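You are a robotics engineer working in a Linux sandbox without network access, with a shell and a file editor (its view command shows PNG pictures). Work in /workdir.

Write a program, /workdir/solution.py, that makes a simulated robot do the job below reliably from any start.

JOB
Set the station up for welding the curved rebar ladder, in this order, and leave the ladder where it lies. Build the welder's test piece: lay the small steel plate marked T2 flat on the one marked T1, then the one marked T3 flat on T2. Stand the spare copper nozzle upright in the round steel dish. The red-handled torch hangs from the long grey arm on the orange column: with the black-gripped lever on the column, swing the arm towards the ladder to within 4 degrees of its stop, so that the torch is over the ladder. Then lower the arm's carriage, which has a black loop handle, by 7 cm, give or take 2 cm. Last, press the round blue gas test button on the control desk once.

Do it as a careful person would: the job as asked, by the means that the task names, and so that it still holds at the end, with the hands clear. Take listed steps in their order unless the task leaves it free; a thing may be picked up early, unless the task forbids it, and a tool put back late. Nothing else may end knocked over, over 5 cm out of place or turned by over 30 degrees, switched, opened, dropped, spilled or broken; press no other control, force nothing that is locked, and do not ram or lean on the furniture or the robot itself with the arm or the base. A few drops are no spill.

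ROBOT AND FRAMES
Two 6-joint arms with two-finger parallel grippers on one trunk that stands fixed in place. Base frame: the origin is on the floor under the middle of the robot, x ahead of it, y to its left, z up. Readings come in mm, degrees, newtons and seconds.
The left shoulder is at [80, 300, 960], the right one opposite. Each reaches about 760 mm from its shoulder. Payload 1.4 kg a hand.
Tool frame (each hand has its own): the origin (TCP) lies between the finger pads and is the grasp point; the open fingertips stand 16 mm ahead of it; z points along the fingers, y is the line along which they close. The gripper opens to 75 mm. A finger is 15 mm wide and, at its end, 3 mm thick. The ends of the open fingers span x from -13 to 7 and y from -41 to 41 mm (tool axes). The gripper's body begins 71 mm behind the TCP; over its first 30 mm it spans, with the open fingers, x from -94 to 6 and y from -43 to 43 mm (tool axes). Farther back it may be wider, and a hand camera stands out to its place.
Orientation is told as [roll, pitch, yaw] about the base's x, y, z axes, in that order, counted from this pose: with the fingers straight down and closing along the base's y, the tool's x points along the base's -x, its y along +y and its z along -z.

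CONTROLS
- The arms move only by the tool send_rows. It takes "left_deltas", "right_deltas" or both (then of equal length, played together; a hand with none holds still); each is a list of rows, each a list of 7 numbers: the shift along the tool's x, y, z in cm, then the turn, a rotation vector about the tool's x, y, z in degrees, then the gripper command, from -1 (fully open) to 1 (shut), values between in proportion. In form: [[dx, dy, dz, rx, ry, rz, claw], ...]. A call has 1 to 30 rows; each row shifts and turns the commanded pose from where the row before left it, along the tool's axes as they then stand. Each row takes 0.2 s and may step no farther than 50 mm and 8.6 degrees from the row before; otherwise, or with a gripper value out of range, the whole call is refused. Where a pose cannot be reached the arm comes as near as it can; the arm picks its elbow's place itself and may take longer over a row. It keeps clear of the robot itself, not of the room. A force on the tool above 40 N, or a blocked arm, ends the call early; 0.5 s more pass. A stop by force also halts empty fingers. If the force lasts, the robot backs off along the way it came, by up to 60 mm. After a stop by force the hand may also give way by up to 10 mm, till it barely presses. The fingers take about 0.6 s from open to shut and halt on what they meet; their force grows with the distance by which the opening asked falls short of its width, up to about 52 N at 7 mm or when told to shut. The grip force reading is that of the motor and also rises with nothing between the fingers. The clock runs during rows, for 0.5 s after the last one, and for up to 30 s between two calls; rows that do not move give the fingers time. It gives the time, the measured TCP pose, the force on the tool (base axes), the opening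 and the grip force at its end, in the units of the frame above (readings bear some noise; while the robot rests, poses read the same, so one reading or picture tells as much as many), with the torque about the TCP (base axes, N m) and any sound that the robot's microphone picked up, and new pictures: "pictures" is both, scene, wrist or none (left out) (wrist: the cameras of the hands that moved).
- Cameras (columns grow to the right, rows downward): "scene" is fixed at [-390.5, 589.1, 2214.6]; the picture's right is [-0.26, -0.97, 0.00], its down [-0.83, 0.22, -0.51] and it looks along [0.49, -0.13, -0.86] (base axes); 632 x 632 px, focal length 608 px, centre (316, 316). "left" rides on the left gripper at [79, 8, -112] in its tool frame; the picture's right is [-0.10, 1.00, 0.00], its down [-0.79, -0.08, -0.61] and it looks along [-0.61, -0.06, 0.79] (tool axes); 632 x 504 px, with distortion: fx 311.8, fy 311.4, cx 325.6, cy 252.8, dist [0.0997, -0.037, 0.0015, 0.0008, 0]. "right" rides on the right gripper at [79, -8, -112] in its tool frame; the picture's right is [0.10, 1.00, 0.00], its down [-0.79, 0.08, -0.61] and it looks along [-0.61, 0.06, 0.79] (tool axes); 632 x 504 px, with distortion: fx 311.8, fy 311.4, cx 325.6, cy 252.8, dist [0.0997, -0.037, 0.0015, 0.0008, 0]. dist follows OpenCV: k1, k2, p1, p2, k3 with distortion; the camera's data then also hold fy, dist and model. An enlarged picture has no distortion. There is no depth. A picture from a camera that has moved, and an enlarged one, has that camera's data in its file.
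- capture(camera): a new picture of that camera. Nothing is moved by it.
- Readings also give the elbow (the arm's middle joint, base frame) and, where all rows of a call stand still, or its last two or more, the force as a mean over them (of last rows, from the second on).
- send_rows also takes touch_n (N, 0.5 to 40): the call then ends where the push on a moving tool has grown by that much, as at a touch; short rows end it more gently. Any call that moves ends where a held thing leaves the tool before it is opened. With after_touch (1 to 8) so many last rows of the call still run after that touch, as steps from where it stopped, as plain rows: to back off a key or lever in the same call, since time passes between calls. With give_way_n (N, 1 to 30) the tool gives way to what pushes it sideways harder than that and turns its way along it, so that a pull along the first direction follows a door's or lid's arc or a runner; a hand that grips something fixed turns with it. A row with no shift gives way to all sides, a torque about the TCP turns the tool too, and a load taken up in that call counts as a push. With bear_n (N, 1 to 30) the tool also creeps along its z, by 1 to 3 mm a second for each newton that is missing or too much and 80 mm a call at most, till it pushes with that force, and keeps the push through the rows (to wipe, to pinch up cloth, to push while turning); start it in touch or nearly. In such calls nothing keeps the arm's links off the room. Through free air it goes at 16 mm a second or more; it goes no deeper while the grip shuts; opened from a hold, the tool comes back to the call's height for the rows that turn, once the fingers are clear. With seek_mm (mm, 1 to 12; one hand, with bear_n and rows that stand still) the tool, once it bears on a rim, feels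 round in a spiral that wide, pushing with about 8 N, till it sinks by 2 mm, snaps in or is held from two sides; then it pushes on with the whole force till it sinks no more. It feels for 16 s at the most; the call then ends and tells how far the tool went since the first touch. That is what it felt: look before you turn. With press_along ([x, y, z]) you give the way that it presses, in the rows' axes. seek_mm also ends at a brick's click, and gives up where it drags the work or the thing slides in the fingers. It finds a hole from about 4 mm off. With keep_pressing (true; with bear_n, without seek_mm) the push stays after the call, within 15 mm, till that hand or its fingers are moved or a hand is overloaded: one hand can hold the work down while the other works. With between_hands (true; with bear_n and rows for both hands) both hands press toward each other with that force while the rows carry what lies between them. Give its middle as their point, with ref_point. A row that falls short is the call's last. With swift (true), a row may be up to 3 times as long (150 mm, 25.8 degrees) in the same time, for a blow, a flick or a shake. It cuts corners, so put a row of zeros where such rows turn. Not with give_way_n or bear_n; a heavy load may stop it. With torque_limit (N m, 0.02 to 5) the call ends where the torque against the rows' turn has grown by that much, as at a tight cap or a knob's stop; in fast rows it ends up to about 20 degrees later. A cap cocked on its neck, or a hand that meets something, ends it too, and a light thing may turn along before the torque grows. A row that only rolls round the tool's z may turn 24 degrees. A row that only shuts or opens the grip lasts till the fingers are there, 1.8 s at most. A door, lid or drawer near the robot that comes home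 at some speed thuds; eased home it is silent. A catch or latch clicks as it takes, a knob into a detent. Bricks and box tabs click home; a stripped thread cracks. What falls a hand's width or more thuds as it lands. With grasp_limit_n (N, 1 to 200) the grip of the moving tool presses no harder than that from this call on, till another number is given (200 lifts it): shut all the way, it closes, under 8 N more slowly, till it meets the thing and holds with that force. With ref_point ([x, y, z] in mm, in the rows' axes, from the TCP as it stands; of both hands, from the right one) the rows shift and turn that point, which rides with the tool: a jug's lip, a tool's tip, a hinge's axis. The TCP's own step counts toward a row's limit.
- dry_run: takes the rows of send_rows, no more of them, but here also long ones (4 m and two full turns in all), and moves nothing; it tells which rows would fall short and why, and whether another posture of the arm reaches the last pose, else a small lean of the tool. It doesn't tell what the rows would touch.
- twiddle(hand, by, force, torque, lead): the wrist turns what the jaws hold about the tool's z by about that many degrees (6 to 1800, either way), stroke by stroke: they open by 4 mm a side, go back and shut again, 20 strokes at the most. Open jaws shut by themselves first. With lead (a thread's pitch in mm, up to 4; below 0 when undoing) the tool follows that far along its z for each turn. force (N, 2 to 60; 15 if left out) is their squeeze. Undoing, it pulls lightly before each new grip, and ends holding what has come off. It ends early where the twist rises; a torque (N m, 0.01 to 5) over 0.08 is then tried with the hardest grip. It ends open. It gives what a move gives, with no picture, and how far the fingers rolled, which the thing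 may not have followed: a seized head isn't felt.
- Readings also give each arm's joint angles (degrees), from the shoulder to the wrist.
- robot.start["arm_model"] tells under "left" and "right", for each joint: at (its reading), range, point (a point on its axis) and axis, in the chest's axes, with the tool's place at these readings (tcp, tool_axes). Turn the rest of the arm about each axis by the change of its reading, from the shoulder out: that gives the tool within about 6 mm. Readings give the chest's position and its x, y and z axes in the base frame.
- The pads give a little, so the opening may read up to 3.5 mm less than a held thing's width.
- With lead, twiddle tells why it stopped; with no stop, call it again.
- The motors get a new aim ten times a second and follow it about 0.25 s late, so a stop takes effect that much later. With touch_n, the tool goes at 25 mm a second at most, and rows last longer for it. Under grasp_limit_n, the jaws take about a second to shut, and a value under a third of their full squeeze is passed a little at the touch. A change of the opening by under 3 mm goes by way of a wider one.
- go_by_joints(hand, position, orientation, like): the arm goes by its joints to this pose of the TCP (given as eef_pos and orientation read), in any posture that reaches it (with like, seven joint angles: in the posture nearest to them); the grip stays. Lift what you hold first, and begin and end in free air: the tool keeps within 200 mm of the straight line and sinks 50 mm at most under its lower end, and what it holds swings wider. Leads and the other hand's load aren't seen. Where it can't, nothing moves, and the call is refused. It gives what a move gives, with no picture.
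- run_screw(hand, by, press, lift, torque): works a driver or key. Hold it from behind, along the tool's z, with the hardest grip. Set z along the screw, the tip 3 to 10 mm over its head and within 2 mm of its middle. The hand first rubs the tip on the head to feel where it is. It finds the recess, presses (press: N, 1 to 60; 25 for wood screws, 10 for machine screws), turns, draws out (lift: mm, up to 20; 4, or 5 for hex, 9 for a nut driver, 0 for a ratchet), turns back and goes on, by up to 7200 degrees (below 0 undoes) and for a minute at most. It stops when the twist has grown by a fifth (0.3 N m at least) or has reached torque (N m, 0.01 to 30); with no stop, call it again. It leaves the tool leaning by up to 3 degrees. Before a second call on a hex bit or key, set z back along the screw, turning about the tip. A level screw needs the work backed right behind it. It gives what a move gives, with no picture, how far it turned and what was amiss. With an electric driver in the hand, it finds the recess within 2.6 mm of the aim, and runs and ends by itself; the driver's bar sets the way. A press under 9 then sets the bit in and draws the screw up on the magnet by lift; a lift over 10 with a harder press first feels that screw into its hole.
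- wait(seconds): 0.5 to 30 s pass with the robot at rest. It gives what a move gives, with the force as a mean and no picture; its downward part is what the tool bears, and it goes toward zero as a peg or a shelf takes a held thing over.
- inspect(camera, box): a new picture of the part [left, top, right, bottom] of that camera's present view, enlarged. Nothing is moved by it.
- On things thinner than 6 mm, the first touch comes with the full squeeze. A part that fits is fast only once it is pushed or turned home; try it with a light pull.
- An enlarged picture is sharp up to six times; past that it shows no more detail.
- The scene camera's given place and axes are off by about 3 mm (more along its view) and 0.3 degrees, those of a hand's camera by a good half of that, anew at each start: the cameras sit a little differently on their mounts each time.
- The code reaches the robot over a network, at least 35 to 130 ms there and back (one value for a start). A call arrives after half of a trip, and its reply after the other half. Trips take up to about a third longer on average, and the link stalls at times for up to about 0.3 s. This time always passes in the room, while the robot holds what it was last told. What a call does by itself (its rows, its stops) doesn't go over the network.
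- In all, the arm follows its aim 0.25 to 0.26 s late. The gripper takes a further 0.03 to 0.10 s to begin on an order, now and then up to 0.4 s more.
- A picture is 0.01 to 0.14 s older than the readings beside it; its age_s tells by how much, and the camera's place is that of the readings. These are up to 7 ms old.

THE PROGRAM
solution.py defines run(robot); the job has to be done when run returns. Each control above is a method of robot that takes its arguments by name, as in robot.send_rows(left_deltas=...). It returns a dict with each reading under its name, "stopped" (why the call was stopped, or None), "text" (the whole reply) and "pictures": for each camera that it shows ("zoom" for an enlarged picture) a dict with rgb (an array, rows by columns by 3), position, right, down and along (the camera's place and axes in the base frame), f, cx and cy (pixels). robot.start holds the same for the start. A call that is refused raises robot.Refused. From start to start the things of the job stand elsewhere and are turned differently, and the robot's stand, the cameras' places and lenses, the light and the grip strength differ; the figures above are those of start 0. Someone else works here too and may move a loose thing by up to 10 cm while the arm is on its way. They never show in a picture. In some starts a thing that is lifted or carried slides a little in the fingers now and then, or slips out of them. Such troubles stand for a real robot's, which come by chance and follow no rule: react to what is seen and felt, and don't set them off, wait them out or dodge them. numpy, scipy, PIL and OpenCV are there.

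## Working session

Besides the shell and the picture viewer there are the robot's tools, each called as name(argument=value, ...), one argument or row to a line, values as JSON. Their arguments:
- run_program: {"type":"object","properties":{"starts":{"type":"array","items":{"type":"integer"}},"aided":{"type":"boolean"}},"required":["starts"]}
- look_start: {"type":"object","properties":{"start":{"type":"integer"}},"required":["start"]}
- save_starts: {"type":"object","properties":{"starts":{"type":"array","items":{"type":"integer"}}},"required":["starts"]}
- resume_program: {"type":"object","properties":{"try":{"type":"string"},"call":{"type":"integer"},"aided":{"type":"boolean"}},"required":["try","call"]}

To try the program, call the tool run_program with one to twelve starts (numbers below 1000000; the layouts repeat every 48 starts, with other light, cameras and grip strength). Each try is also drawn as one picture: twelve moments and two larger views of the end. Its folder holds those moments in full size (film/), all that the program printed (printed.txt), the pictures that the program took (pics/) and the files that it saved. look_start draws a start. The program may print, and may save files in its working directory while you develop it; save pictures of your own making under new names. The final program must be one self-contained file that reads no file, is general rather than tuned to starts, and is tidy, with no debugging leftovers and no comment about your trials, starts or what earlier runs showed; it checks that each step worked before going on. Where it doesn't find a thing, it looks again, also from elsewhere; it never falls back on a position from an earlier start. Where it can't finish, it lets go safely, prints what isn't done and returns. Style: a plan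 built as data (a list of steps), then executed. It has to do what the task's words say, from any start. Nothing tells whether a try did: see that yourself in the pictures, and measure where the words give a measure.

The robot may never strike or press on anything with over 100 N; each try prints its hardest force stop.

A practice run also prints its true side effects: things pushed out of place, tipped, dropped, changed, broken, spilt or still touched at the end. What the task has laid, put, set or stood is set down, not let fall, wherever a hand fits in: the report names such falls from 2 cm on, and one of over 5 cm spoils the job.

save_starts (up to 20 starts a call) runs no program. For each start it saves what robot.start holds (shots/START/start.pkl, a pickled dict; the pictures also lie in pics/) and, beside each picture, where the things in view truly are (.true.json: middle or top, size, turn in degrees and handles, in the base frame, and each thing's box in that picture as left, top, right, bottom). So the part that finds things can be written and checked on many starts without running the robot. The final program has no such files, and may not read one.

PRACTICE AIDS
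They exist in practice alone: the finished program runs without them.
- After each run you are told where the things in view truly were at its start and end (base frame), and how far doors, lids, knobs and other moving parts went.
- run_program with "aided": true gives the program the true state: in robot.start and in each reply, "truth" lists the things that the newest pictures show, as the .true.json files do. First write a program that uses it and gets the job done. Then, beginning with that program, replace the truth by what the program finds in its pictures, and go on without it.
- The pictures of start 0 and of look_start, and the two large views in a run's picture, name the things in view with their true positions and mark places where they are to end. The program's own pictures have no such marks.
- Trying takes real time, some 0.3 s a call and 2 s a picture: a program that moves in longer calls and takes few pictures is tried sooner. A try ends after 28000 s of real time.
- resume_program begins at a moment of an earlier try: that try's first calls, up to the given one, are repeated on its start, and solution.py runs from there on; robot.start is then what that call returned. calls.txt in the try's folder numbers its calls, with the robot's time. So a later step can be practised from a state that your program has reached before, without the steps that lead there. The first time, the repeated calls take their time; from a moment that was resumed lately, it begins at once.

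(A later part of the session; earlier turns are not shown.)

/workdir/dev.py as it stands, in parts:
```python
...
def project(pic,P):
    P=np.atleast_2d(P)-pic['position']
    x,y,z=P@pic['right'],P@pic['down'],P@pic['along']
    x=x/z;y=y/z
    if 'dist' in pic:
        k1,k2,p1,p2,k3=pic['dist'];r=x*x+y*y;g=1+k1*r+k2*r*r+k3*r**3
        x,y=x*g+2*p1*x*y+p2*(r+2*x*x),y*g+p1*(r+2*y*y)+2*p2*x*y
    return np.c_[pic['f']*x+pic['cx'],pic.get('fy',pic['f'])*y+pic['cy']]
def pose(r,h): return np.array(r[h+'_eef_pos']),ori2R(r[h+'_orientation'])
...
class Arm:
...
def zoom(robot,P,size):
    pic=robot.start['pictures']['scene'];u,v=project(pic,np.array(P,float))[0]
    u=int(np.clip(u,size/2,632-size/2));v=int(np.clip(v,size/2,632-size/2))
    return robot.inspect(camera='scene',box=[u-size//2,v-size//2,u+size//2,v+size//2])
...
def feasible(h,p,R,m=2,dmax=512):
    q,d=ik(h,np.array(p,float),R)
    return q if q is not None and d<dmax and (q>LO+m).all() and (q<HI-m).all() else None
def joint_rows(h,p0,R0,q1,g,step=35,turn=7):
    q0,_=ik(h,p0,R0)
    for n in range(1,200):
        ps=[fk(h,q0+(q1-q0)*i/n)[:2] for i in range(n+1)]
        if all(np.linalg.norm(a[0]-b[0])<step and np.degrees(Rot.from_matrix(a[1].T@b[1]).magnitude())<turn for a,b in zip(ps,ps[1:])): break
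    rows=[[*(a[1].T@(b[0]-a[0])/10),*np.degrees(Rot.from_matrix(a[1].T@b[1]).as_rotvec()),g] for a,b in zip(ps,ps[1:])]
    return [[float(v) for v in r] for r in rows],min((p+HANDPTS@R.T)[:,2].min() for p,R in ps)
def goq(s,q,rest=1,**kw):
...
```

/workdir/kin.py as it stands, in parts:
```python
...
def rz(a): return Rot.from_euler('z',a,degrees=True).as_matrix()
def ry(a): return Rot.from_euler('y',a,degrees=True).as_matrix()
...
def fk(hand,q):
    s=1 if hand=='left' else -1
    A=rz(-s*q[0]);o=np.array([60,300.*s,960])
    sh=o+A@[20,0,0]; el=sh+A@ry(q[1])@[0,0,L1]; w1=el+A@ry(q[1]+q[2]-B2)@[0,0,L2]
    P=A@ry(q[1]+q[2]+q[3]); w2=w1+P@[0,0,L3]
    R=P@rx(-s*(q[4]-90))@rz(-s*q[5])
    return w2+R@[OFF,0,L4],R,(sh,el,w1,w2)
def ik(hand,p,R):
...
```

run_program(
  starts=[2,0,29,13],
  aided=true,
)

```text
start 2: the program ran to its end; ended at 93 s after 43 calls; force stops 0; side effects: none; picture: runs/006_start2/film.png
truly, at the start (base frame, mm): steel test coupon middle [538.0, 213.0, 905.0], turned -8.0 degrees; steel test coupon middle [549.0, 94.0, 905.0], turned -30.0 degrees; steel test coupon middle [436.0, -20.0, 905.0], turned -121.0 degrees; copper gas nozzle middle [525.0, -424.0, 936.0], turned 133.0 degrees; steel parts dish middle [501.0, -190.0, 921.0], turned 116.0 degrees; torch swing lever middle [273.0, 952.0, 1192.0], turned to 25.0 degrees (shut 0.0, open 32.0); torch lift carriage middle [279.0, 909.0, 1257.0], slid to 90.0 (shut -8.0, open 100.0); gas test button middle [18.0, 725.0, 930.0], slid to -0.0 (shut 0.0, open 5.0); curved rebar ladder middle [1295.0, -295.0, 913.0], turned 180.0 degrees; wire brush middle [605.0, 460.0, 920.0], turned -87.0 degrees; spanner middle [665.0, 390.0, 904.0], turned -96.0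 degrees
truly, at the end (base frame, mm): steel test coupon middle [538.0, 213.0, 905.0], turned -8.0 degrees; steel test coupon middle [549.0, 94.0, 905.0], turned -30.0 degrees; steel test coupon middle [436.0, -20.0, 905.0], turned -121.0 degrees; copper gas nozzle middle [525.0, -424.0, 936.0], turned 133.0 degrees; steel parts dish middle [543.0, -130.0, 921.0], turned 124.0 degrees; torch swing lever middle [273.0, 952.0, 1192.0], turned to 25.0 degrees (shut 0.0, open 32.0); torch lift carriage middle [279.0, 909.0, 1257.0], slid to 90.0 (shut -8.0, open 100.0); curved rebar ladder middle [1295.0, -295.0, 913.0], turned 180.0 degrees; wire brush middle [605.0, 460.0, 920.0], turned -87.0 degrees; spanner middle [665.0, 390.0, 904.0], turned -96.0 degrees
truly, parts that move: torch swing lever turns from 0 (shut) to 32 (open) degrees: 25 at the start, 25 to 25 on the way, 25 at the end; torch lift carriage slides from -8 (shut) to 100 (open) mm: 90 at the start, 90 to 90 on the way, 90 at the end; gas test button slides from 0 (shut) to 5 (open) mm: -0 at the start, -0 to -0 on the way, -0 at the end; near outer centring finger slides from 0 (shut) to 170 (open) mm: 0 at the start, 0 to 0 on the way, 0 at the end
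0.2 -0.2  3.3] [ 0.1 -0.4  0.4] F [3.2, -1.1, 2.0] []
left t 24.3 cmd [398.6  23.6 988.2] err [ 1.3 -0.3 -4.9] [-0.1  0.6 -0.4] F [5.7, -4.4, 3.0] []
left t 26.5 cmd [372.2 -70.  977.2] err [-0.3  0.6  3.6] [-0.7  0.  -0.4] F [-3.3, 4.5, -2.0] []
left t 29.5 cmd [509.5 244.3 994.8] err [ 0.7  1.5 -5.2] [-0.1  0.7  0.4] F [5.7, 0.0, 1.6] []
left t 31.9 cmd [ 387.5   40.4 1030.4] err [ 1.9 -0.7 -3. ] [0.2 0.6 0.5] F [2.4, -1.7, 1.1] []
left t 34.3 cmd [ 496.2  277.1 1005.3] err [0.7 0.2 6.3] [ 0.3 -0.8 -0.2] F [0.4, 0.2, 2.4] []
left t 36.9 cmd [488.5 183.8 980.5] err [-1.1  0.5  2.3] [-0.1 -0.3 -0.3] F [-4.9, 1.7, -2.0] []
left t 39.1 cmd [379.5  -8.4 994.5] err [-2.2  1.2  0.9] [-0.1 -0.   0.2] F [-3.8, 3.5, -2.8] []
left t 42.5 cmd [ 375.7  355.7 1068.6] err [ 1.2  0.6 -1.3] [-0.   0.1  0.4] F [4.3, 0.8, 2.0] []
right t 47.1 cmd [446.8 -49.1 984. ] err [-0.8 -1.8  2.9] [-0.3 -0.2 -0.5] F [-5.0, -1.9, -1.7] []
right t 51.0 cmd [370.6 -29.3 999.1] err [-0.   0.7 -2.6] [-0.7  0.9  0.2] F [2.7, 2.1, 1.1] []
right t 55.6 cmd [450.  -49.6 977.8] err [-1.2  0.4  2.4] [-0.1 -0.4  0. ] F [-11.0, -4.9, -4.0] []
right t 59.9 cmd [423.6 -46.3 995.2] err [-0.6 -0.2 -4.4] [-0.4  1.   0.1] F [3.0, 2.5, 0.8] []
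right t 61.3 cmd [ 374.3  -37.5 1047. ] err [ 2.4 -1.4 -5.9] [-0.6  0.4 -0.3] F [0.3, -1.7, -1.5] []
right t 63.1 cmd [429.5  13.5 976.8] err [-0.5  0.8  4.2] [ 0.2 -0.7 -0.4] F [-6.3, -4.7, -2.6] []
right t 64.5 cmd [399.3 -40.3 999.3] err [ 0.3  1.1 -3.9] [-0.6  0.5  0.7] F [2.5, 2.6, 1.3] []
right t 66.9 cmd [ 381.    21.3 1002.3] err [ 0.  -0.8 -4.6] [-0.8  0.9  0.2] F [3.5, 4.9, 1.7] []
right t 69.1 cmd [ 372.5  -50.3 1029.6] err [ 0.7  1.1 -1.5] [-0.6  0.2 -0.3] F [2.4, 3.0, 1.8] []
right t 70.7 cmd [327.7  -7.5 989.8] err [-0.5 -1.1  1.5] [ 0.3 -0.1  0.1] F [-2.3, -4.0, -1.3] []
right t 73.3 cmd [447.3 -29.5 976.6] err [-0.2  0.9  2.9] [ 0.1 -0.7 -0.4] F [-4.6, -2.7, -2.6] []
right t 77.1 cmd [403.3  23.5 998.6] err [ 0.5  0.1 -5.1] [-0.3  1.  -0. ] F [2.2, 3.4, 1.4] []
right t 78.9 cmd [ 340.3  -25.2 1015.4] err [ 0.4  1.2 -2.2] [-0.5  0.  -0.1] F [2.4, 3.1, 2.2] []
right t 80.7 cmd [ 449.9   92.5 1011.2] err [-1.6 -1.9  2.9] [ 0.1  0.1 -0. ] F [-3.8, -6.5, -2.8] []
right t 84.5 cmd [ 438.  -104.1 1003.8] err [ 3.7  1.  -3.8] [-0.7  0.1 -0.1] F [5.4, 1.7, 1.4] []
right t 87.5 cmd [405.    2.6 984.5] err [ 0.9 -0.3 -3.5] [-0.4  0.7  0.2] F [4.0, 2.5, 1.6] []
right t 92.5 cmd [ 286.7 -526.7 1068.6] err [ 3.9 -1.4 -0.7] [-0.1  0.3  0.1] F [3.4, -1.1, 3.8] []

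start 0: the program ran to its end; ended at 90 s after 43 calls; force stops 0; side effects: none; picture: runs/006_start0/film.png
truly, at the start (base frame, mm): steel test coupon middle [463.0, 116.0, 905.0], turned -26.0 degrees; steel test coupon middle [580.0, 129.0, 905.0], turned 60.0 degrees; steel test coupon middle [546.0, -11.0, 905.0], turned 93.0 degrees; copper gas nozzle middle [608.0, -378.0, 936.0], turned -23.0 degrees; steel parts dish middle [386.0, -221.0, 921.0], turned -178.0 degrees; torch swing lever middle [273.0, 952.0, 1192.0], turned to 25.0 degrees (shut 0.0, open 32.0); torch lift carriage middle [279.0, 909.0, 1257.0], slid to 90.0 (shut -8.0, open 100.0); gas test button middle [18.0, 725.0, 930.0], slid to -0.0 (shut 0.0, open 5.0); curved rebar ladder middle [1295.0, -295.0, 913.0], turned 180.0 degrees; wire brush middle [605.0, 460.0, 920.0], turned -87.0 degrees; spanner middle [665.0, 390.0, 904.0], turned -96.0 degrees
truly, at the end (base frame, mm): steel test coupon middle [463.0, 116.0, 905.0], turned -26.0 degrees; steel test coupon middle [580.0, 129.0, 905.0], turned 60.0 degrees; steel test coupon middle [546.0, -11.0, 905.0], turned 93.0 degrees; copper gas nozzle middle [608.0, -378.0, 936.0], turned -23.0 degrees; steel parts dish middle [386.0, -221.0, 921.0], turned -178.0 degrees; torch swing lever middle [273.0, 952.0, 1192.0], turned to 25.0 degrees (shut 0.0, open 32.0); torch lift carriage middle [279.0, 909.0, 1257.0], slid to 90.0 (shut -8.0, open 100.0); gas test button middle [18.0, 725.0, 930.0], slid to -0.0 (shut 0.0, open 5.0); curved rebar ladder middle [1295.0, -295.0, 913.0], turned 180.0 degrees; wire brush middle [605.0, 460.0, 920.0], turned -87.0 degrees; spanner middle [665.0, 390.0,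 904.0], turned -96.0 degrees
truly, parts that move: torch swing lever turns from 0 (shut) to 32 (open) degrees: 25 at the start, 25 to 25 on the way, 25 at the end; torch lift carriage slides from -8 (shut) to 100 (open) mm: 90 at the start, 90 to 90 on the way, 90 at the end; gas test button slides from 0 (shut) to 5 (open) mm: -0 at the start, -0 to -0 on the way, -0 at the end; near outer centring finger slides from 0 (shut) to 170 (open) mm: 0 at the start, 0 to 0 on the way, 0 at the end
.4] err [ 1.7 -0.8  5.4] [-0.1 -0.3  0.4] F [-6.5, 2.5, -3.2] []
left t 24.6 cmd [ 438.3  188.4 1005.3] err [ 0.9 -0.6 -2.5] [ 0.6  0.  -0.1] F [4.9, -1.1, 1.5] []
left t 28.9 cmd [412.2  30.3 985.2] err [0.2 1.  2.2] [-0.3 -0.1 -0.3] F [-4.3, 3.8, -2.2] []
left t 31.1 cmd [407.9  99.9 980.5] err [ 0.5 -2.4 -2.9] [0.4 0.4 0.4] F [4.0, -3.5, 2.0] []
left t 33.4 cmd [420.8 170.4 977.7] err [ 0.4  0.2 -2.7] [0.2 0.5 0.3] F [3.4, -1.5, 2.0] []
left t 35.4 cmd [514.2  46.9 999.1] err [-0.5  2.1  5.1] [ 0.1 -0.3  0.9] F [-5.8, 0.6, -1.8] []
left t 37.1 cmd [454.6 165.7 998.7] err [-0.4 -4.2 -2.8] [0.4 0.1 0.4] F [2.6, -0.7, 0.0] []
left t 41.3 cmd [458.9  96.8 978.2] err [ 0.2 -0.8  1. ] [-0.5 -0.1 -0.5] F [3.2, -1.5, 2.4] []
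left t 44.1 cmd [ 375.7  355.7 1068.6] err [-1.6  1.5 -1.4] [ 0.3 -0.1  0.4] F [3.0, 1.0, 2.4] []
right t 50.0 cmd [441.2  72.3 980.9] err [-1.3 -2.6  0.2] [0.1 0.  0.1] F [-2.6, -3.5, 0.0] []
right t 51.5 cmd [350.8  85.8 990.1] err [-0.4 -1.2 -4.4] [-0.8  0.  -0.2] F [3.5, 3.7, 3.6] []
right t 53.7 cmd [419.6  73.8 981.6] err [-1.3  0.  -5.6] [-0.7  0.4 -0.4] F [2.8, 4.2, 0.9] []
right t 55.4 cmd [400.8  -2.5 973.3] err [-0.8  2.7 -4. ] [-0.5  0.3  0.4] F [3.4, 3.0, 1.2] []
right t 57.0 cmd [ 479.8  -34.6 1029.6] err [-3.5  2.5  2.7] [ 0.4 -0.2  0.6] F [-5.8, -3.3, -2.9] []
right t 58.6 cmd [439.6  12.7 989.8] err [ 0.  -0.8  2.6] [ 0.5 -0.3  0.1] F [-1.6, -2.6, 0.2] []
right t 59.9 cmd [ 450.3   -6.3 1015.4] err [-0.8  2.1  3.6] [-0.2 -0.5  0.2] F [-4.4, -4.1, -3.3] []
right t 63.0 cmd [452.1  29.7 979.4] err [-0.1  0.9 -6.4] [-0.8  0.8 -0. ] F [3.1, 3.4, 0.8] []
right t 65.7 cmd [442.4 108.4 975. ] err [2.3 0.5 2.3] [ 0.4 -0.1  0.2] F [-6.5, -10.4, -4.3] []
right t 67.1 cmd [ 374.1   88.1 1003.1] err [ 5.   0.5 -0.2] [ 0.2 -0.  -0.6] F [4.5, 5.2, 3.7] []
right t 70.0 cmd [ 539.3  -94.9 1003.8] err [-0.4 -0.2  3.7] [-0.  -0.7 -0.3] F [6.3, 1.0, 2.5] []
right t 73.0 cmd [517.5  14.7 984.5] err [-1.1 -3.2 -4.4] [-0.6  0.9  0.4] F [-1.5, -1.7, -1.3] []
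right t 76.5 cmd [ 438.2   16.1 1016.9] err [ 1.7  2.2 -5.4] [-0.4  0.3 -0.3] F [4.9, 3.7, 2.7] []
right t 79.5 cmd [ 468.4  -37.  1009.5] err [-1.8  1.5 -5.7] [-0.4  0.8  0.4] F [4.6, 3.3, 1.9] []
right t 81.2 cmd [489.6  -1.3 975.6] err [ 0.5 -1.9  6.1] [ 0.2 -0.1  0.1] F [0.1, -0.8, 2.1] []
right t 84.7 cmd [ 477.3   43.3 1002.3] err [-1.8  1.2  3.1] [ 0.1 -0.3 -0.1] F [-2.8, -0.2, -0.2] []
right t 90.1 cmd [ 286.7 -526.7 1068.6] err [ 4.6 -1.9 -0.7] [-0.  -0.4  0.6] F [3.0, -1.9, 2.0] []

start 29: the program ran to its end; ended at 98 s after 43 calls; force stops 0; side effects: none; picture: runs/006_start29/film.png
truly, at the start (base frame, mm): steel test coupon middle [383.0, 169.0, 905.0], turned 106.0 degrees; steel test coupon middle [500.0, 101.0, 905.0], turned -152.0 degrees; steel test coupon middle [379.0, -83.0, 905.0], turned -172.0 degrees; copper gas nozzle middle [504.0, -417.0, 936.0], turned -20.0 degrees; steel parts dish middle [573.0, -284.0, 921.0], turned -88.0 degrees; torch swing lever middle [273.0, 952.0, 1192.0], turned to 25.0 degrees (shut 0.0, open 32.0); torch lift carriage middle [279.0, 909.0, 1257.0], slid to 90.0 (shut -8.0, open 100.0); gas test button middle [18.0, 725.0, 930.0], slid to -0.0 (shut 0.0, open 5.0); curved rebar ladder middle [1295.0, -295.0, 913.0], turned 180.0 degrees; wire brush middle [605.0, 460.0, 920.0], turned -87.0 degrees; spanner middle [665.0, 390.0, 904.0], turned -96.0 degrees
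truly, at the end (base frame, mm): steel test coupon middle [383.0, 169.0, 905.0], turned 106.0 degrees; steel test coupon middle [500.0, 101.0, 905.0], turned -152.0 degrees; steel test coupon middle [379.0, -83.0, 905.0], turned -172.0 degrees; copper gas nozzle middle [504.0, -417.0, 936.0], turned -20.0 degrees; steel parts dish middle [573.0, -284.0, 921.0], turned -88.0 degrees; torch swing lever middle [273.0, 952.0, 1192.0], turned to 25.0 degrees (shut 0.0, open 32.0); torch lift carriage middle [279.0, 909.0, 1257.0], slid to 90.0 (shut -8.0, open 100.0); gas test button middle [18.0, 725.0, 930.0], slid to -0.0 (shut 0.0, open 5.0); curved rebar ladder middle [1295.0, -295.0, 913.0], turned 180.0 degrees; wire brush middle [605.0, 460.0, 920.0], turned -87.0 degrees; spanner middle [665.0, 390.0, 904.0], turned -96.0 degrees
truly, parts that move: torch swing lever turns from 0 (shut) to 32 (open) degrees: 25 at the start, 25 to 25 on the way, 25 at the end; torch lift carriage slides from -8 (shut) to 100 (open) mm: 90 at the start, 90 to 90 on the way, 90 at the end; gas test button slides from 0 (shut) to 5 (open) mm: -0 at the start, -0 to -0 on the way, -0 at the end; near outer centring finger slides from 0 (shut) to 170 (open) mm: 0 at the start, 0 to 0 on the way, 0 at the end
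6  0.8] [0.2 0.1 0.8] F [-1.6, 3.8, -1.0] []
left t 27.2 cmd [ 278.6 -100.9  976.4] err [0.5 0.8 2. ] [-0.4  0.3  0. ] F [-1.4, 10.6, -4.0] []
left t 31.1 cmd [ 283.5  212.3 1027.7] err [-0.4 -0.1  1.7] [0.2 0.1 0.3] F [1.4, -2.5, 2.9] []
left t 33.3 cmd [368.7 145.8 972.6] err [-0.7  1.  -0. ] [-0.2 -0.1 -0.1] F [-6.3, 3.5, -4.0] []
left t 35.1 cmd [ 437.2  154.1 1005.5] err [-1.4  0.8  1.5] [ 0.1 -0.2  0.4] F [-5.8, 1.6, -3.7] []
left t 37.3 cmd [349.5 -33.6 988.2] err [0.2 1.5 4.2] [-0.3 -0.2 -0.4] F [-3.2, 4.4, -3.0] []
left t 39.5 cmd [ 307.6 -121.4  977.2] err [-0.3  0.5  3.8] [-0.4 -0.1 -0.3] F [-2.7, 6.8, -3.9] []
left t 42.8 cmd [361.4 205.5 994.8] err [ 1.   0.2 -1.1] [0.1 0.3 0.3] F [5.2, -0.7, 2.6] []
left t 45.5 cmd [ 375.7  355.7 1068.6] err [ 0.7 -2.  -1.4] [-0.1 -0.2 -0.6] F [-1.8, -1.2, -2.5] []
right t 49.2 cmd [ 307.9 -113.8 1030.4] err [-1.   2.  -0.7] [0.  0.6 0.4] F [2.0, 2.3, 1.7] []
right t 51.8 cmd [ 307.4  157.2 1005.3] err [ 0.6 -1.5  5.2] [ 0.6 -0.3 -0.7] F [-4.1, -11.0, -4.9] []
right t 55.2 cmd [ 344.7 -110.9 1030.2] err [ 2.  -0.1 -3. ] [-0.4  0.2  0.1] F [-1.5, 0.1, -1.1] []
right t 59.1 cmd [ 352.9 -134.4  994.5] err [ 1.1 -1.5 -2.2] [-0.4  0.4 -0.7] F [3.0, 1.4, 1.6] []
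right t 61.9 cmd [322.1 136.9 977.7] err [-1.4 -1.1  2.5] [ 0.3 -0.   0.2] F [-3.3, -6.3, -2.7] []
right t 64.5 cmd [377.2 -86.6 986. ] err [ 0.2 -0.3 -4.6] [-0.7  0.3  0.2] F [-1.1, -0.5, -2.6] []
right t 68.2 cmd [ 388.5 -112.5  984. ] err [ 0.4  0.3 -2.7] [-0.4  0.6 -0.2] F [3.7, 2.0, 1.2] []
right t 72.2 cmd [313.3 -89.5 999.1] err [ 1.8  0.8 -0.4] [-0.5  0.5  0.2] F [2.2, 3.2, 1.4] []
right t 74.8 cmd [332.6 169.4 998.7] err [ 3.2 -2.2  5. ] [ 0.2 -0.4 -0.6] F [-1.1, -5.7, -1.2] []
right t 77.2 cmd [383.9 -53.4 995.3] err [ 2.3  0.8 -3.5] [-0.6  0.3 -0.5] F [4.6, 3.9, 2.4] []
right t 78.6 cmd [ 310.8  -63.4 1028.1] err [ 2.1  2.5 -1.5] [0.4 0.1 0.1] F [2.7, 2.6, 2.9] []
right t 81.0 cmd [368.7 122.3 980.9] err [ 1.7 -2.8  6.4] [ 0.5  0.  -0.6] F [-1.5, -2.2, -1.9] []
right t 84.1 cmd [ 391.7 -113.2  977.8] err [ 3.1  1.7 -3.5] [-0.  -0.1 -0.4] F [3.9, 2.3, 0.6] []
right t 86.9 cmd [277.4 120.6 990.1] err [-2.  -1.9  0.9] [0.  0.2 0.2] F [-2.7, -9.9, -4.1] []
right t 89.5 cmd [ 369.5 -135.4  990.2] err [ 0.1  0.1 -5.2] [-0.8  0.6 -0.5] F [1.7, 1.0, -0.7] []
right t 91.9 cmd [387.3 105.2 982.5] err [-0.5 -0.7  2.4] [-0.3  0.2 -0.6] F [-5.6, -6.8, -3.4] []
right t 98.0 cmd [ 286.7 -526.7 1068.6] err [ 0.8 -1.1  0.8] [ 0.2 -0.1  0.1] F [1.8, -2.1, 3.1] []

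start 13: the program ran to its end; ended at 45 s after 29 calls; force stops 0; side effects: none; picture: runs/006_start13/film.png
truly, at the start (base frame, mm): steel test coupon middle [487.0, -441.0, 905.0], turned 11.0 degrees; steel test coupon middle [472.0, -558.0, 905.0], turned -11.0 degrees; steel test coupon middle [356.0, -629.0, 905.0], turned -82.0 degrees; copper gas nozzle middle [48.0, -840.0, 936.0], turned 112.0 degrees; steel parts dish middle [174.0, -679.0, 921.0], turned -17.0 degrees; torch swing lever middle [867.0, 197.0, 1192.0], turned to 25.0 degrees (shut 0.0, open 32.0); torch lift carriage middle [840.0, 162.0, 1257.0], slid to 90.0 (shut -8.0, open 100.0); gas test button middle [525.0, 217.0, 930.0], slid to -0.0 (shut 0.0, open 5.0); curved rebar ladder middle [707.0, -1407.0, 913.0], turned 135.0 degrees; return button middle [395.0, 347.0, 930.0], slid to -0.0 (shut 0.0, open 5.0); welder switch middle [459.0, 411.0, 938.0], turned to 0.0 degrees (shut 0.0, open 76.0); emergency stop button middle [269.0, 481.0, 960.0], slid to 0.0 (shut 0.0, open 7.0); current dial middle [524.0, 346.0, 941.0], turned to 0.0 degrees (shut 0.0, open 240.0); clamp valve knob middle [589.0, 281.0, 938.0], turned to 0.0 degrees (shut 0.0, open 76.0); ribbed cross bar middle [420.0, -704.0, 904.0], turned -133.0 degrees; ribbed cross bar middle [450.0, -717.0, 904.0], turned -134.0 degrees
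truly, at the end (base frame, mm): steel test coupon middle [487.0, -441.0, 905.0], turned 11.0 degrees; steel test coupon middle [472.0, -558.0, 905.0], turned -11.0 degrees; steel test coupon middle [267.0, -598.0, 905.0], turned -77.0 degrees; copper gas nozzle middle [48.0, -840.0, 936.0], turned 112.0 degrees; steel parts dish middle [174.0, -679.0, 921.0], turned -17.0 degrees; torch swing lever middle [867.0, 197.0, 1192.0], turned to 25.0 degrees (shut 0.0, open 32.0); torch lift carriage middle [840.0, 162.0, 1257.0], slid to 90.0 (shut -8.0, open 100.0); gas test button middle [525.0, 217.0, 930.0], slid to -0.0 (shut 0.0, open 5.0); curved rebar ladder middle [707.0, -1407.0, 913.0], turned 135.0 degrees; return button middle [395.0, 347.0, 930.0], slid to -0.0 (shut 0.0, open 5.0); welder switch middle [459.0, 411.0, 938.0], turned to 0.0 degrees (shut 0.0, open 76.0); main switch middle [394.0, 476.0, 938.0], turned to 0.0 degrees (shut 0.0, open 76.0); emergency stop button middle [269.0, 481.0, 960.0], slid to 0.0 (shut 0.0, open 7.0); current dial middle [524.0, 346.0, 941.0], turned to 0.0 degrees (shut 0.0, open 240.0); clamp valve knob middle [589.0, 281.0, 938.0], turned to 0.0 degrees (shut 0.0, open 76.0); ribbed cross bar middle [420.0, -704.0, 904.0], turned -133.0 degrees
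truly, parts that move: torch swing lever turns from 0 (shut) to 32 (open) degrees: 25 at the start, 25 to 25 on the way, 25 at the end; torch lift carriage slides from -8 (shut) to 100 (open) mm: 90 at the start, 90 to 90 on the way, 90 at the end; gas test button slides from 0 (shut) to 5 (open) mm: -0 at the start, -0 to -0 on the way, -0 at the end; return button slides from 0 (shut) to 5 (open) mm: -0 at the start, -0 to -0 on the way, -0 at the end; welder switch turns from 0 (shut) to 76 (open) degrees: 0 at the start, 0 to 0 on the way, 0 at the end; emergency stop button slides from 0 (shut) to 7 (open) mm: 0 at the start, 0 to 0 on the way, 0 at the end; current dial turns from 0 (shut) to 240 (open) degrees: 0 at the start, 0 to 0 on the way, 0 at the end; clamp valve knob turns from 0 (shut) to 76 (open) degrees: 0 at the start, 0 to 0 on the way, 0 at the end
 left t 1.6 cmd [ 299.7  245.2 1020. ] err [ 0.1  0.  -4.7] [-0.1  1.  -0.3] F [0.0, 1.0, -2.1] w 74.8 0.1 None
left t 3.2 cmd [ 380.6  300.  1068.6] err [-2.3  0.   0.6] [0.2 0.1 0.3] F [1.3, -1.1, 1.0] []
 right t 4.4 cmd [ 190.4 -523.8 1020. ] err [ 0.7 -0.3 -3.6] [ 0.2  0.4 -0.3] F [0.3, 0.8, -2.4] w 75.2 0.0 None
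right t 6.8 cmd [ 286.7 -526.7 1068.6] err [-1.3  1.3 -1.4] [ 0.4 -0.1  0.3] F [-3.2, 1.8, -3.7] []
left t 9.3 cmd [ 375.7  355.7 1068.6] err [-1.4  0.2  0.4] [-0.  0.  0.] F [-3.0, -1.1, -2.6] []
right t 11.8 cmd [ 385.  -516.6 1025.9] err [-1.4 -1.1  2.2] [-0.2 -0.  -0.6] F [-2.4, 3.6, -2.5] []
right t 13.4 cmd [ 438.5 -408.6  985.5] err [ 1.3 -0.2 -2.8] [0.3 0.4 0.3] F [3.6, -1.1, 1.4] []
right t 14.7 cmd [ 390.6 -446.7 1016.4] err [ 0.5  0.1 -5.5] [ 0.   0.4 -0.3] F [0.7, 0.3, -1.7] []
right t 16.6 cmd [ 373.1 -535.4  988.9] err [1.3 1.2 4.2] [-0.1 -0.3  0.4] F [2.8, -0.5, 2.5] []
right t 18.6 cmd [ 377.1 -631.3  974.3] err [0.3 1.9 1.2] [-0.2 -0.4  0.5] F [-5.2, 4.3, -3.1] []
right t 20.9 cmd [ 451.4 -581.3  980.2] err [-1.9 -1.3  2.9] [-0.2 -0.5 -0.6] F [-5.9, 2.7, -3.2] []
right t 23.2 cmd [ 273.5 -636.5 1001.8] err [ 1.6 -2.9 -2.5] [ 0.   0.4 -0.5] F [2.3, -4.7, 1.2] []
right t 24.7 cmd [ 311.8 -624.7  998.5] err [-2.1 -0.4  1.8] [-0.3 -0.4  0.3] F [-2.9, 4.9, -2.7] []
right t 25.7 cmd [ 323.7 -626.4  981.1] err [ 0.6 -0.8 -4.4] [ 0.6  0.5 -0.1] F [2.4, -5.2, 2.5] []
right t 27.8 cmd [ 349.6 -595.8  972.7] err [-1.4 -0.7  1.1] [-0.1 -0.6 -0.7] F [-3.2, 2.2, -1.9] []
right t 30.7 cmd [ 442.  -476.3 1035.1] err [-0.3 -1.9 -3.8] [0.3 0.6 0.2] F [-0.4, -0.6, -0.1] []
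right t 32.7 cmd [ 469.7 -371.4 1010.3] err [-0.7 -2.4  2. ] [-0.5 -0.5  0.2] F [0.4, -0.8, 0.1] []
right t 35.6 cmd [ 404.3 -471.4 1011.3] err [ 1.  -0.3 -2.6] [ 0.4  0.7 -0.2] F [4.0, -1.3, 1.9] []
right t 37.9 cmd [ 464.6 -463.4 1013.2] err [-1.  -1.7  0.5] [-0.3 -0.1 -0.3] F [-7.2, 5.4, -4.1] []
right t 41.5 cmd [ 316.2 -637.8  973.3] err [ 1.7  0.9 -4.1] [0.5 0.5 0.5] F [1.2, -1.1, -0.2] []
right t 43.1 cmd [ 377.8 -598.1  996.3] err [-0.2 -0.2  1.5] [-0.1 -0.4  0.2] F [3.2, -3.5, 2.5] []
right t 44.9 cmd [ 286.7 -526.7 1068.6] err [ 3.1 -1.7  0.4] [-0.4 -0.4 -0.2] F [2.2, -0.8, 1.6] []
```

```bash
cd /workdir; cat > cal.py <<'E'
from dev import *
from scipy.optimize import least_squares
import sys
def gray(p): return cv2.cvtColor(p['rgb'],cv2.COLOR_RGB2GRAY).astype(np.float32)
def ortho(pic,x0,y0,n,m,res,z=900,img=None,mask=None):
    X,Y=np.meshgrid(x0+np.arange(n)*res,y0+np.arange(m)*res,indexing='ij')
    P=np.c_[X.ravel(),Y.ravel(),np.full(X.size,z)]
    uv=project(pic,P).reshape(n,m,2).astype(np.float32)-0.5
    D=P-pic['position'];c=(D@pic['along']/np.linalg.norm(D,axis=1)).reshape(n,m)
    img=pic['rgb'] if img is None else img
    o=cv2.remap(img,uv[...,0],uv[...,1],cv2.INTER_LINEAR)
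    mk=np.ones(img.shape[:2],np.uint8) if mask is None else mask
    v=cv2.remap(mk,uv[...,0],uv[...,1],cv2.INTER_NEAREST)>0
    return o,v&(c>0.6)
def moved(pic,w,t):
    Q=Rot.from_rotvec(w).as_matrix()
    return {**pic,'position':pic['position']+t,**{k:Q@pic[k] for k in('right','down','along')}}
def hp(g,v):
    g=np.log(g+5);v=v.astype(np.float32)
    return (cv2.GaussianBlur(g*v,(0,0),1.0)/(cv2.GaussianBlur(v,(0,0),1.0)+1e-6)-cv2.GaussianBlur(g*v,(0,0),6)/(cv2.GaussianBlur(v,(0,0),6)+1e-6))*v
def handmask(h):
    m=np.ones((504,632),np.uint8)
    P=np.array([[246,208],[262,215],[262,395],[330,395],[330,355],[402,352],[402,195],[425,195],[620,370],[620,504],[85,504],[85,365]]) if h=='left' else np.array([[245,190],[258,200],[250,340],[330,345],[330,385],[392,388],[392,205],[415,205],[570,355],[570,504],[50,504],[50,360]])
    cv2.fillPoly(m,[P],0);m[:,:3]=0
    return cv2.erode(m,np.ones((9,9)))
def register(pic,h,M,MV,x0,y0,res,dbg=None):
    n,m=M.shape;cur=pic;x=np.zeros(6)
    g=gray(pic);mk=handmask(h)
    for it,S in enumerate([36,10,4]):
        o,v=ortho(cur,x0,y0,n,m,res,img=g,mask=mk)
        v&=cv2.erode((o>0.6*np.median(o[v])).astype(np.uint8),np.ones((9,9)))>0
        H=np.clip(hp(o,v),-.06,.06);W=22;A=[];B=[]
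        for i in range(W+S,n-W-S,14):
            for j in range(W+S,m-W-S,14):
                if v[i-W:i+W,j-W:j+W].mean()<.97 or MV[i-W:i+W,j-W:j+W].mean()<.9: continue
                P=np.array([x0+i*res,y0+j*res,900.])
                if np.linalg.norm(P-cur['position'])>420: continue
                c=cv2.matchTemplate(M[i-W-S:i+W+S,j-W-S:j+W+S],H[i-W:i+W,j-W:j+W],cv2.TM_CCOEFF_NORMED)
                a,b=np.unravel_index(c.argmax(),c.shape)
                if c.max()<.5 or a in(0,2*S) or b in(0,2*S): continue
                da=.5*(c[a-1,b]-c[a+1,b])/(c[a-1,b]-2*c[a,b]+c[a+1,b]);db=.5*(c[a,b-1]-c[a,b+1])/(c[a,b-1]-2*c[a,b]+c[a,b+1])
                A.append(project(cur,P)[0]);B.append(P+[(a+da-S)*res,(b+db-S)*res,0])
        if len(A)<12: return None
        A=np.array(A);B=np.array(B)
        for sc in([10,3,1.5] if it==0 else [1.5,.7]):
            f=lambda x:(project(moved(pic,x[:3]/300,x[3:]),B)-A).ravel()
            x=least_squares(f,x,loss='cauchy',f_scale=sc).x
        cur=moved(pic,x[:3]/300,x[3:])
    e=np.linalg.norm(f(x).reshape(-1,2),axis=1)
    return x[:3]/300,x[3:],len(A),(e<1.5).sum(),np.median(e)
if __name__=='__main__':
  for run in sys.argv[1:]:
    st,zs,log=pickle.load(open(run+'/log.pkl','rb'))
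    cs=[t for t in st['truth'] if 'coupon' in t['name']];mid=np.mean([c['centre'] for c in cs],0)
    res=1.;n=m=700;x0,y0=mid[0]-350,mid[1]-350
    acc=np.zeros((n,m));w=np.zeros((n,m));G=np.zeros((n,m));gw=np.zeros((n,m))
    for z in zs:
        o,v=ortho(z,x0,y0,n,m,res,img=cv2.GaussianBlur(gray(z),(0,0),.6));G+=o*v;gw+=v
        v&=cv2.erode((o>0.65*np.median(o[v])).astype(np.uint8),np.ones((9,9)))>0
        acc+=hp(o,v);w+=v
    M=np.clip(acc/np.maximum(w,1),-.06,.06).astype(np.float32);MV=w>0
    cv2.imwrite('v/map.png',np.c_[G/np.maximum(gw,1),128+M*2000])
    out=[]
    for h,q,r in log:
        pic=r['pictures'][h];rr=register(pic,h,M,MV,x0,y0,res)
        if rr is None: print(h,'fail');continue
        wv,t,n_,ni,me=rr;p,R=pose(r,h);Q=Rot.from_rotvec(wv).as_matrix()
        pt=pic['position']+t+Q@(p-pic['position'])
        qq=np.delete(r[h+'_joint angles'],2)
        print(h[0],qq.round().astype(int),'rot',np.degrees(wv).round(1),'tool',np.degrees(R.T@wv).round(1),'dp',(pt-p).round(1),n_,ni,round(me,2))
        if ni>15: out.append((h,qq,p,R,pt,Q@R,q,r[h+'_contact_force'],r[h+'_ft_torque']))
    pickle.dump(out,open(run+'/cal.pkl','wb'))
E
python3 cal.py runs/006_start2; python3 cal.py runs/006_start0 runs/006_start29 runs/006_start13 > v/cal.txt; grep -c fail v/cal.txt
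```

```text
l [12  7 96 45 89  3] rot [ 1.6 -3.4  1.2] tool [-2.4 -3.1  0.3] dp [-1.8 -6.   9.9] 213 204 0.19
l [ 4  8 96 43 85 -4] rot [ 2.  -3.1  1.2] tool [-2.7 -2.8  0.5] dp [-2.9 -4.8  9.9] 181 170 0.22
l [ 30  14  93  46 117  43] rot [ 0.6 -3.7  0.8] tool [ 0.1 -3.7 -1. ] dp [ -2.9 -11.3  10.5] 202 196 0.25
l [ 51  11  97  40 115  38] rot [-0.5 -3.7  1. ] tool [-0.5 -3.7 -0.7] dp [ -4.3 -14.5   9.4] 165 163 0.21
l [ 61  36  61  78 130  86] rot [-1.  -3.7  0.1] tool [ 2.  -2.9 -1.5] dp [ -4.3 -19.5   6. ] 156 152 0.2
l [  4  -5 108  36  71 -24] rot [ 1.8 -3.1  1.5] tool [-3.4 -1.5  1.2] dp [-3.2 -4.7 10.7] 152 145 0.19
l [13 50 32 81 92  6] rot [ 1.7 -4.1  0.7] tool [-2.3 -3.8 -0. ] dp [ 1.4 -7.2  9.1] 103 95 0.21
l [ 25   7 107  22  90   3] rot [ 0.8 -3.4  1.7] tool [-2.6 -2.9  0.3] dp [-2.7 -8.  10.1] 116 113 0.36
l [ 20  43  37  86  82 -25] rot [ 1.8 -3.8  0.4] tool [-3.9 -1.4  0.7] dp [ 0.2 -9.9  4.9] 85 78 0.28
l [39 36 56 74 92 14] rot [ 0.5 -3.9  0.4] tool [-2.1 -3.3  0.2] dp [  0.1 -15.1   3.9] 133 128 0.2
l [ 54  42  48  76 115  65] rot [-0.5 -3.8  0.4] tool [ 1.2 -3.6 -0.8] dp [ -2.6 -17.7   5.5] 137 135 0.15
l [  2  31  64  66  68 -38] rot [ 2.6 -3.   0.7] tool [-3.8 -0.3  1.3] dp [-0.7 -4.3  5.4] 133 127 0.22
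l [ 33  19  74  64  67 -45] rot [ 0.9 -4.   1. ] tool [-4.   0.4  1.3] dp [  0.7 -12.3   5.6] 134 121 0.3
l [ -2  20  77  57  66 -37] rot [ 2.7 -3.   1. ] tool [-3.8 -0.5  1.4] dp [-1.9 -2.4  7.1] 182 173 0.18
l [16 24 75 57 98 30] rot [ 1.5 -3.4  0.8] tool [-0.7 -3.8 -0.2] dp [-0.9 -7.4  8.1] 123 120 0.24
l [45 23 74 57 98 23] rot [-0.1 -3.8  0.9] tool [-1.4 -3.6 -0.1] dp [ -1.7 -14.9   6.9] 114 107 0.24
r [ 27  31  65  65  61 -50] rot [-4.9  4.3 -0.1] tool [-2.8  5.4  2.2] dp [  2.2 -15.3 -11.6] 42 42 0.19
right fail
r [ 31  40  50  80  71 -69] rot [-3.6  3.1  0.5] tool [-3.8  2.9  0.7] dp [  0.8 -18.9  -6.8] 17 16 0.36
right fail
right fail
right fail
r [36 37 51 80 88 10] rot [-5.5  3.6  0.4] tool [ 3.3  5.7 -0.6] dp [  1.8 -17.3  -7.6] 76 67 0.46
right fail
right fail
r [ 52  16  85  58 109  33] rot [-6.3  2.4 -0.1] tool [ 4.8  4.  -2.7] dp [  9.5 -22.4 -11.1] 93 91 0.31
r [ 34  39  52  71  78 -34] rot [-5.2  3.9  0.1] tool [-1.8  6.2  0.5] dp [  1.5 -17.3 -11.4] 56 56 0.23
right fail
r [ 48  14  82  62 108  36] rot [-6.   2.5  0.2] tool [ 4.8  3.4 -2.8] dp [  6.  -20.2 -12.3] 56 51 0.56
r [ 52  37  57  46 122  36] rot [-6.1  2.9 -0.6] tool [ 4.3  3.4 -3.9] dp [  9.7 -19.4 -18.2] 42 40 0.44
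r [ 16  22  79  61  48 -60] rot [-1.3  4.2  0.8] tool [-3.4  1.7  2.4] dp [ -0.3 -11.2 -14.1] 18 18 0.42
right fail
4[ WARN:0@0.843] global loadsave.cpp:1063 imwrite_ Unsupported depth image for selected encoder is fallbacked to CV_8U.
[ WARN:0@0.657] global loadsave.cpp:1063 imwrite_ Unsupported depth image for selected encoder is fallbacked to CV_8U.
/workdir/cal.py:8: RuntimeWarning: overflow encountered in cast
  uv=project(pic,P).reshape(n,m,2).astype(np.float32)-0.5
```

```bash
cd /workdir; cat > cal2.py <<'E'
from dev import *
from scipy.optimize import least_squares
import sys
np.set_printoptions(suppress=True,linewidth=200)
def grav(h,q):
    p,R,(sh,el,w1,w2)=fk(h,q);s=1 if h=='left' else -1
    A=rz(-s*q[0]);ay=A@[0,1,0];a6=-s*(A@ry(q[1]+q[2]+q[3]))[:,0]
    hand=w2+R@[5,0,70]
    ms=[((sh+el)/2,1.3),((el+w1)/2,1.0),(w2,.45),(hand,.9)]
    t=lambda o,a,k:sum(np.cross(c-o,[0,0,-9.81*m])@a for c,m in ms[k:])/1000
    return np.array([0,t(sh,ay,0),t(el,ay,1),t(w1,ay,2),t(w2,a6,3),0])
for run in sys.argv[1:]:
    D=pickle.load(open(run+'/cal.pkl','rb'))
    for h in('left','right'):
        d=[x for x in D if x[0]==h]
        if len(d)<5: continue
        print(run,h,len(d))
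        for _,q,p,R,pt,Rt,qc,F,Tq in d:
            qt,_=ik(h,pt,Rt)
        def res(x):
            o=[]
            for _,q,p,R,pt,Rt,qc,F,Tq in d:
                p1,R1,_=fk(h,q+x[:6]+grav(h,q)*np.array([0,x[12],x[13],x[14],x[15],0]))
                o+=[*(p1+x[6:9]-pt),*(np.degrees(Rot.from_matrix(R1@Rt.T).as_rotvec())+x[9:12])*4]
            return np.r_[o,x[:6]/3,x[6:9]/6,x[9:12]/.3,x[12:]/1]
        s=least_squares(res,np.zeros(16),loss='soft_l1');x=s.x;r=res(x)[:-16].reshape(-1,6)
        print(' off',x[:6].round(2),'t',x[6:9].round(1),'w',x[9:12].round(2),'k',x[12:].round(2))
        print(' rms',np.sqrt((r**2).mean(0)).round(2)/[1,1,1,4,4,4],'max',np.abs(r).max(0).round(1)/[1,1,1,4,4,4])
E
python3 cal2.py runs/006_start{2,0,29,13}; head -32 v/cal.txt
```

```text
runs/006_start2 left 16
 off [ 0.14  0.09 -0.28 -3.72  2.44  0.02] t [-14.7 -10.    9.7] w [ 0.2  -0.59 -0.07] k [0.06 0.14 0.45 1.04]
 rms [0.44   0.46   1.45   0.0975 0.1575 0.0925] max [1.    0.9   4.5   0.175 0.475 0.15 ]
runs/006_start2 right 8
 off [-0.4   0.87 -1.49  4.93  1.72 -0.94] t [15.   1.  -0.9] w [-0.09 -0.06  0.12] k [-0.03  0.42 -0.52  0.12]
 rms [1.03   0.73   1.35   0.9075 0.33   0.305 ] max [2.3   1.7   3.1   2.175 0.675 0.8  ]
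runs/006_start0 left 16
 off [-0.68 -0.74  0.1  -0.41 -1.48 -0.53] t [ 1.2 -5.7 -3.8] w [ 0.29 -0.14 -0.57] k [ 0.05  0.01  0.53 -0.05]
 rms [1.23   1.01   0.63   0.13   0.1275 0.165 ] max [2.2   2.7   1.2   0.325 0.2   0.4  ]
runs/006_start0 right 11
 off [ 0.02 -1.76  1.24  2.67  1.56 -3.06] t [12.6  3.6  2. ] w [-0.1  -0.08  0.23] k [ 0.12  0.25 -0.99  0.19]
 rms [1.39   1.19   0.46   1.3075 0.875  0.115 ] max [3.1   2.3   1.1   4.3   2.875 0.225]
runs/006_start29 left 16
 off [ 0.11 -0.52 -1.59 -2.14 -0.27 -0.74] t [-10.   -3.5  -0.3] w [ 0.14 -0.54  0.13] k [ 0.06  0.33 -0.05 -0.  ]
 rms [0.41   0.62   0.67   0.105  0.0775 0.0925] max [0.9   1.4   1.7   0.2   0.2   0.175]
runs/006_start29 right 16
 off [-0.5  -0.45 -3.06 -0.9  -0.53 -1.05] t [-12.4  -2.9  -2.5] w [ 0.08 -0.13 -0.11] k [0.06 0.38 0.25 0.59]
 rms [1.21   0.84   0.45   0.0725 0.095  0.115 ] max [2.9   1.8   1.2   0.15  0.2   0.225]
runs/006_start13 right 15
 off [-0.19 -0.33  1.19  2.92 -0.36  1.1 ] t [7.5 3.3 2.3] w [ 0.02 -0.48 -0.01] k [ 0.05 -0.1   0.45  0.04]
 rms [1.7    2.96   2.88   0.2175 0.3375 0.21  ] max [ 5.5   10.3   10.5    0.675  1.25   0.625]
l [ 27  -1 107  43  89   3] rot [-0.7 -0.  -1. ] tool [ 1.  -0.3  0.6] dp [ 0.9 -5.1 -2.4] 114 109 0.19
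l [ 17  -1 106  42  84  -6] rot [-0.8 -0.1 -1.1] tool [ 1.2 -0.4  0.6] dp [ 0.4 -5.5 -1.2] 93 90 0.12
l [ 31  23  58  85 112  52] rot [-1.2  0.4 -0.7] tool [1.1 0.8 0.3] dp [ 2.9 -4.5 -3.4] 88 83 0.19
l [ 47   6 102  47 118  46] rot [-0.4  0.5 -1. ] tool [0.9 0.6 0.6] dp [ 2.2 -4.4 -4.9] 156 149 0.19
l [ 42  28  72  46 114  37] rot [-0.3  0.4 -1.4] tool [1.1 0.5 0.9] dp [ 1.8 -6.1 -4.3] 131 122 0.25
l [ 17 -15 115  38  70 -25] rot [-0.6 -0.3 -1.3] tool [ 1.  -0.7  0.8] dp [-0.6 -5.7 -0.9] 126 119 0.18
l [28 33 62 69 92  7] rot [-1.1  0.3 -0.7] tool [ 1.3 -0.1  0.4] dp [ 2.3 -4.7 -3.4] 77 74 0.3
l [ 16  20  79  62  68 -39] rot [-1.1 -0.2 -1. ] tool [ 0.8 -1.   0.7] dp [-0.2 -5.2 -1.3] 77 73 0.25
l [ 27  46  29  81  67 -43] rot [-0.6 -0.1 -0.8] tool [ 0.5 -0.6  0.6] dp [ 0.6 -4.1 -1.3] 188 183 0.18
l [ 10  11  89  54  66 -39] rot [-0.9 -0.3 -1. ] tool [ 0.8 -0.9  0.7] dp [ 0.1 -5.  -0.4] 90 86 0.2
l [ 41  35  56  82 115  86] rot [-0.9  0.7 -0.5] tool [0.3 1.2 0.3] dp [ 3.8 -3.2 -4.6] 60 52 0.54
l [31 16 87 54 99 31] rot [-0.9  0.2 -1.1] tool [1.2 0.3 0.6] dp [ 1.7 -6.1 -3.6] 123 120 0.13
l [ 17   7 101  43  79 -21] rot [-0.8 -0.1 -1.1] tool [ 1.  -0.6  0.6] dp [ 0.1 -5.4 -1.6] 69 67 0.21
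l [ 21  30  70  43  56 -41] rot [-0.5 -0.3 -0.8] tool [ 0.4 -0.7  0.6] dp [-0.2 -2.9 -1. ] 197 185 0.27
l [  9  13  92  48  53 -51] rot [-0.8 -0.4 -1. ] tool [ 0.7 -0.9  0.8] dp [ 0.1 -3.7  0.6] 121 117 0.25
l [ 32  30  67  66 115  56] rot [-1.   0.5 -0.8] tool [1.  1.  0.3] dp [ 3.3 -2.9 -3.8] 37 34 0.47
r [ 47  46  42  63 104  19] rot [-2.1 -1.6  2.4] tool [ 1.  -0.7 -3.4] dp [  0.9 -18.1  -8.5] 13 10 0.57
r [ 55  30  67  55 102  21] rot [-5.6  0.4  2.2] tool [ 2.8  3.2 -4.2] dp [  9.  -15.7  -9.5] 79 75 0.23
right fail
r [ 41   8 109  15  88  -3] rot [-0.4 -2.7  1.1] tool [ 0.6 -1.7 -2.4] dp [  2.1 -14.6 -13.4] 30 21 1.17
r [34 27 64 52 94  6] rot [-4.8  1.6  2.1] tool [ 1.6  3.6 -3.8] dp [  3.1  -9.2 -10.7] 66 62 0.21
r [ 43  41  48  69 108  29] rot [-5.2  1.8  2.2] tool [ 3.2  2.5 -4.3] dp [  4.6 -13.9  -6.7] 105 100 0.21
r [ 40  41  41  74 107  33] rot [-5.1  1.8  2.5] tool [ 3.2  2.1 -4.5] dp [  2.1 -11.3  -7.8] 114 105 0.17
right fail
right fail
r [ 54  29  69  47 108  23] rot [-5.8  0.4  1.7] tool [ 2.9  3.  -4.5] dp [  8.2 -14.2 -10.9] 72 69 0.25
r [ 14  46  39  71  49 -55] rot [-3.   1.3  1.8] tool [-1.7  3.2 -0.7] dp [  1.9  -4.6 -11.3] 80 76 0.37
r [ 36  47  42  58 101  22] rot [-5.   1.9  2. ] tool [ 2.6  3.  -4.1] dp [  3.  -13.2 -11.4] 80 72 0.25
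r [ 34  38  50  69  60 -52] rot [-3.9  0.6  2.3] tool [-2.1  3.8 -1.5] dp [  4.6  -8.  -10.8] 44 42 0.23
r [33 25 72 48 92  8] rot [-4.7  1.8  2.2] tool [ 1.7  3.7 -3.7] dp [  2.4  -9.3 -10.9] 90 82 0.29
r [ 40  28  78  33 114  25] rot [-5.6  1.9  1.4] tool [ 2.6  2.4 -4.9] dp [  5.6 -12.4 -11. ] 72 64 0.19
right fail
```

```bash
cd /workdir; sed -i "s/^    print(s.h,'t',s.r\['time'\],'cmd'.*$/    pass/" dev.py; cat > solution.py <<'E'
import sys,os
sys.path.insert(0,'/workdir')
from dev import *
def run(robot):
    a=Arm(robot,'left');log=[]
    cam=robot.start['pictures']['scene']['position']
    for g,ax in [(-1,1),(1,1),(1,0),(-1,0)]:
        best=None
        for p in [np.array([x,y,z],float) for x in(400,500,600) for y in(100,200,300) for z in(1100,1200)]:
            v=cam-p;v/=np.linalg.norm(v)
            for sg in(1,-1):
              for ang in range(0,360,15):
                e=np.cross(v,[0,0,1]);e/=np.linalg.norm(e);z=Rot.from_rotvec(v*np.radians(ang)).apply(e)
                R=np.c_[np.cross(sg*v,z),sg*v,z] if ax==1 else np.c_[sg*v,np.cross(z,sg*v),z]
                q=feasible('left',p,R,5)
                if q is None or joint_rows('left',a.p,a.R,q,-1)[1]<980: continue
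                c=np.abs(q-[0,20,80,30,90,0]).sum()
                if best is None or c<best[0]: best=(c,q)
        a.g=g;r=a.goq(best[1],rest=4,pictures='wrist')
        p,R=pose(r,'left')
        z=zoom(robot,p+R@[0,0,-90],130)['pictures']['zoom'];log.append((r,z))
    pickle.dump(log,open('log.pkl','wb'))
E
```

```text
(no output)
```

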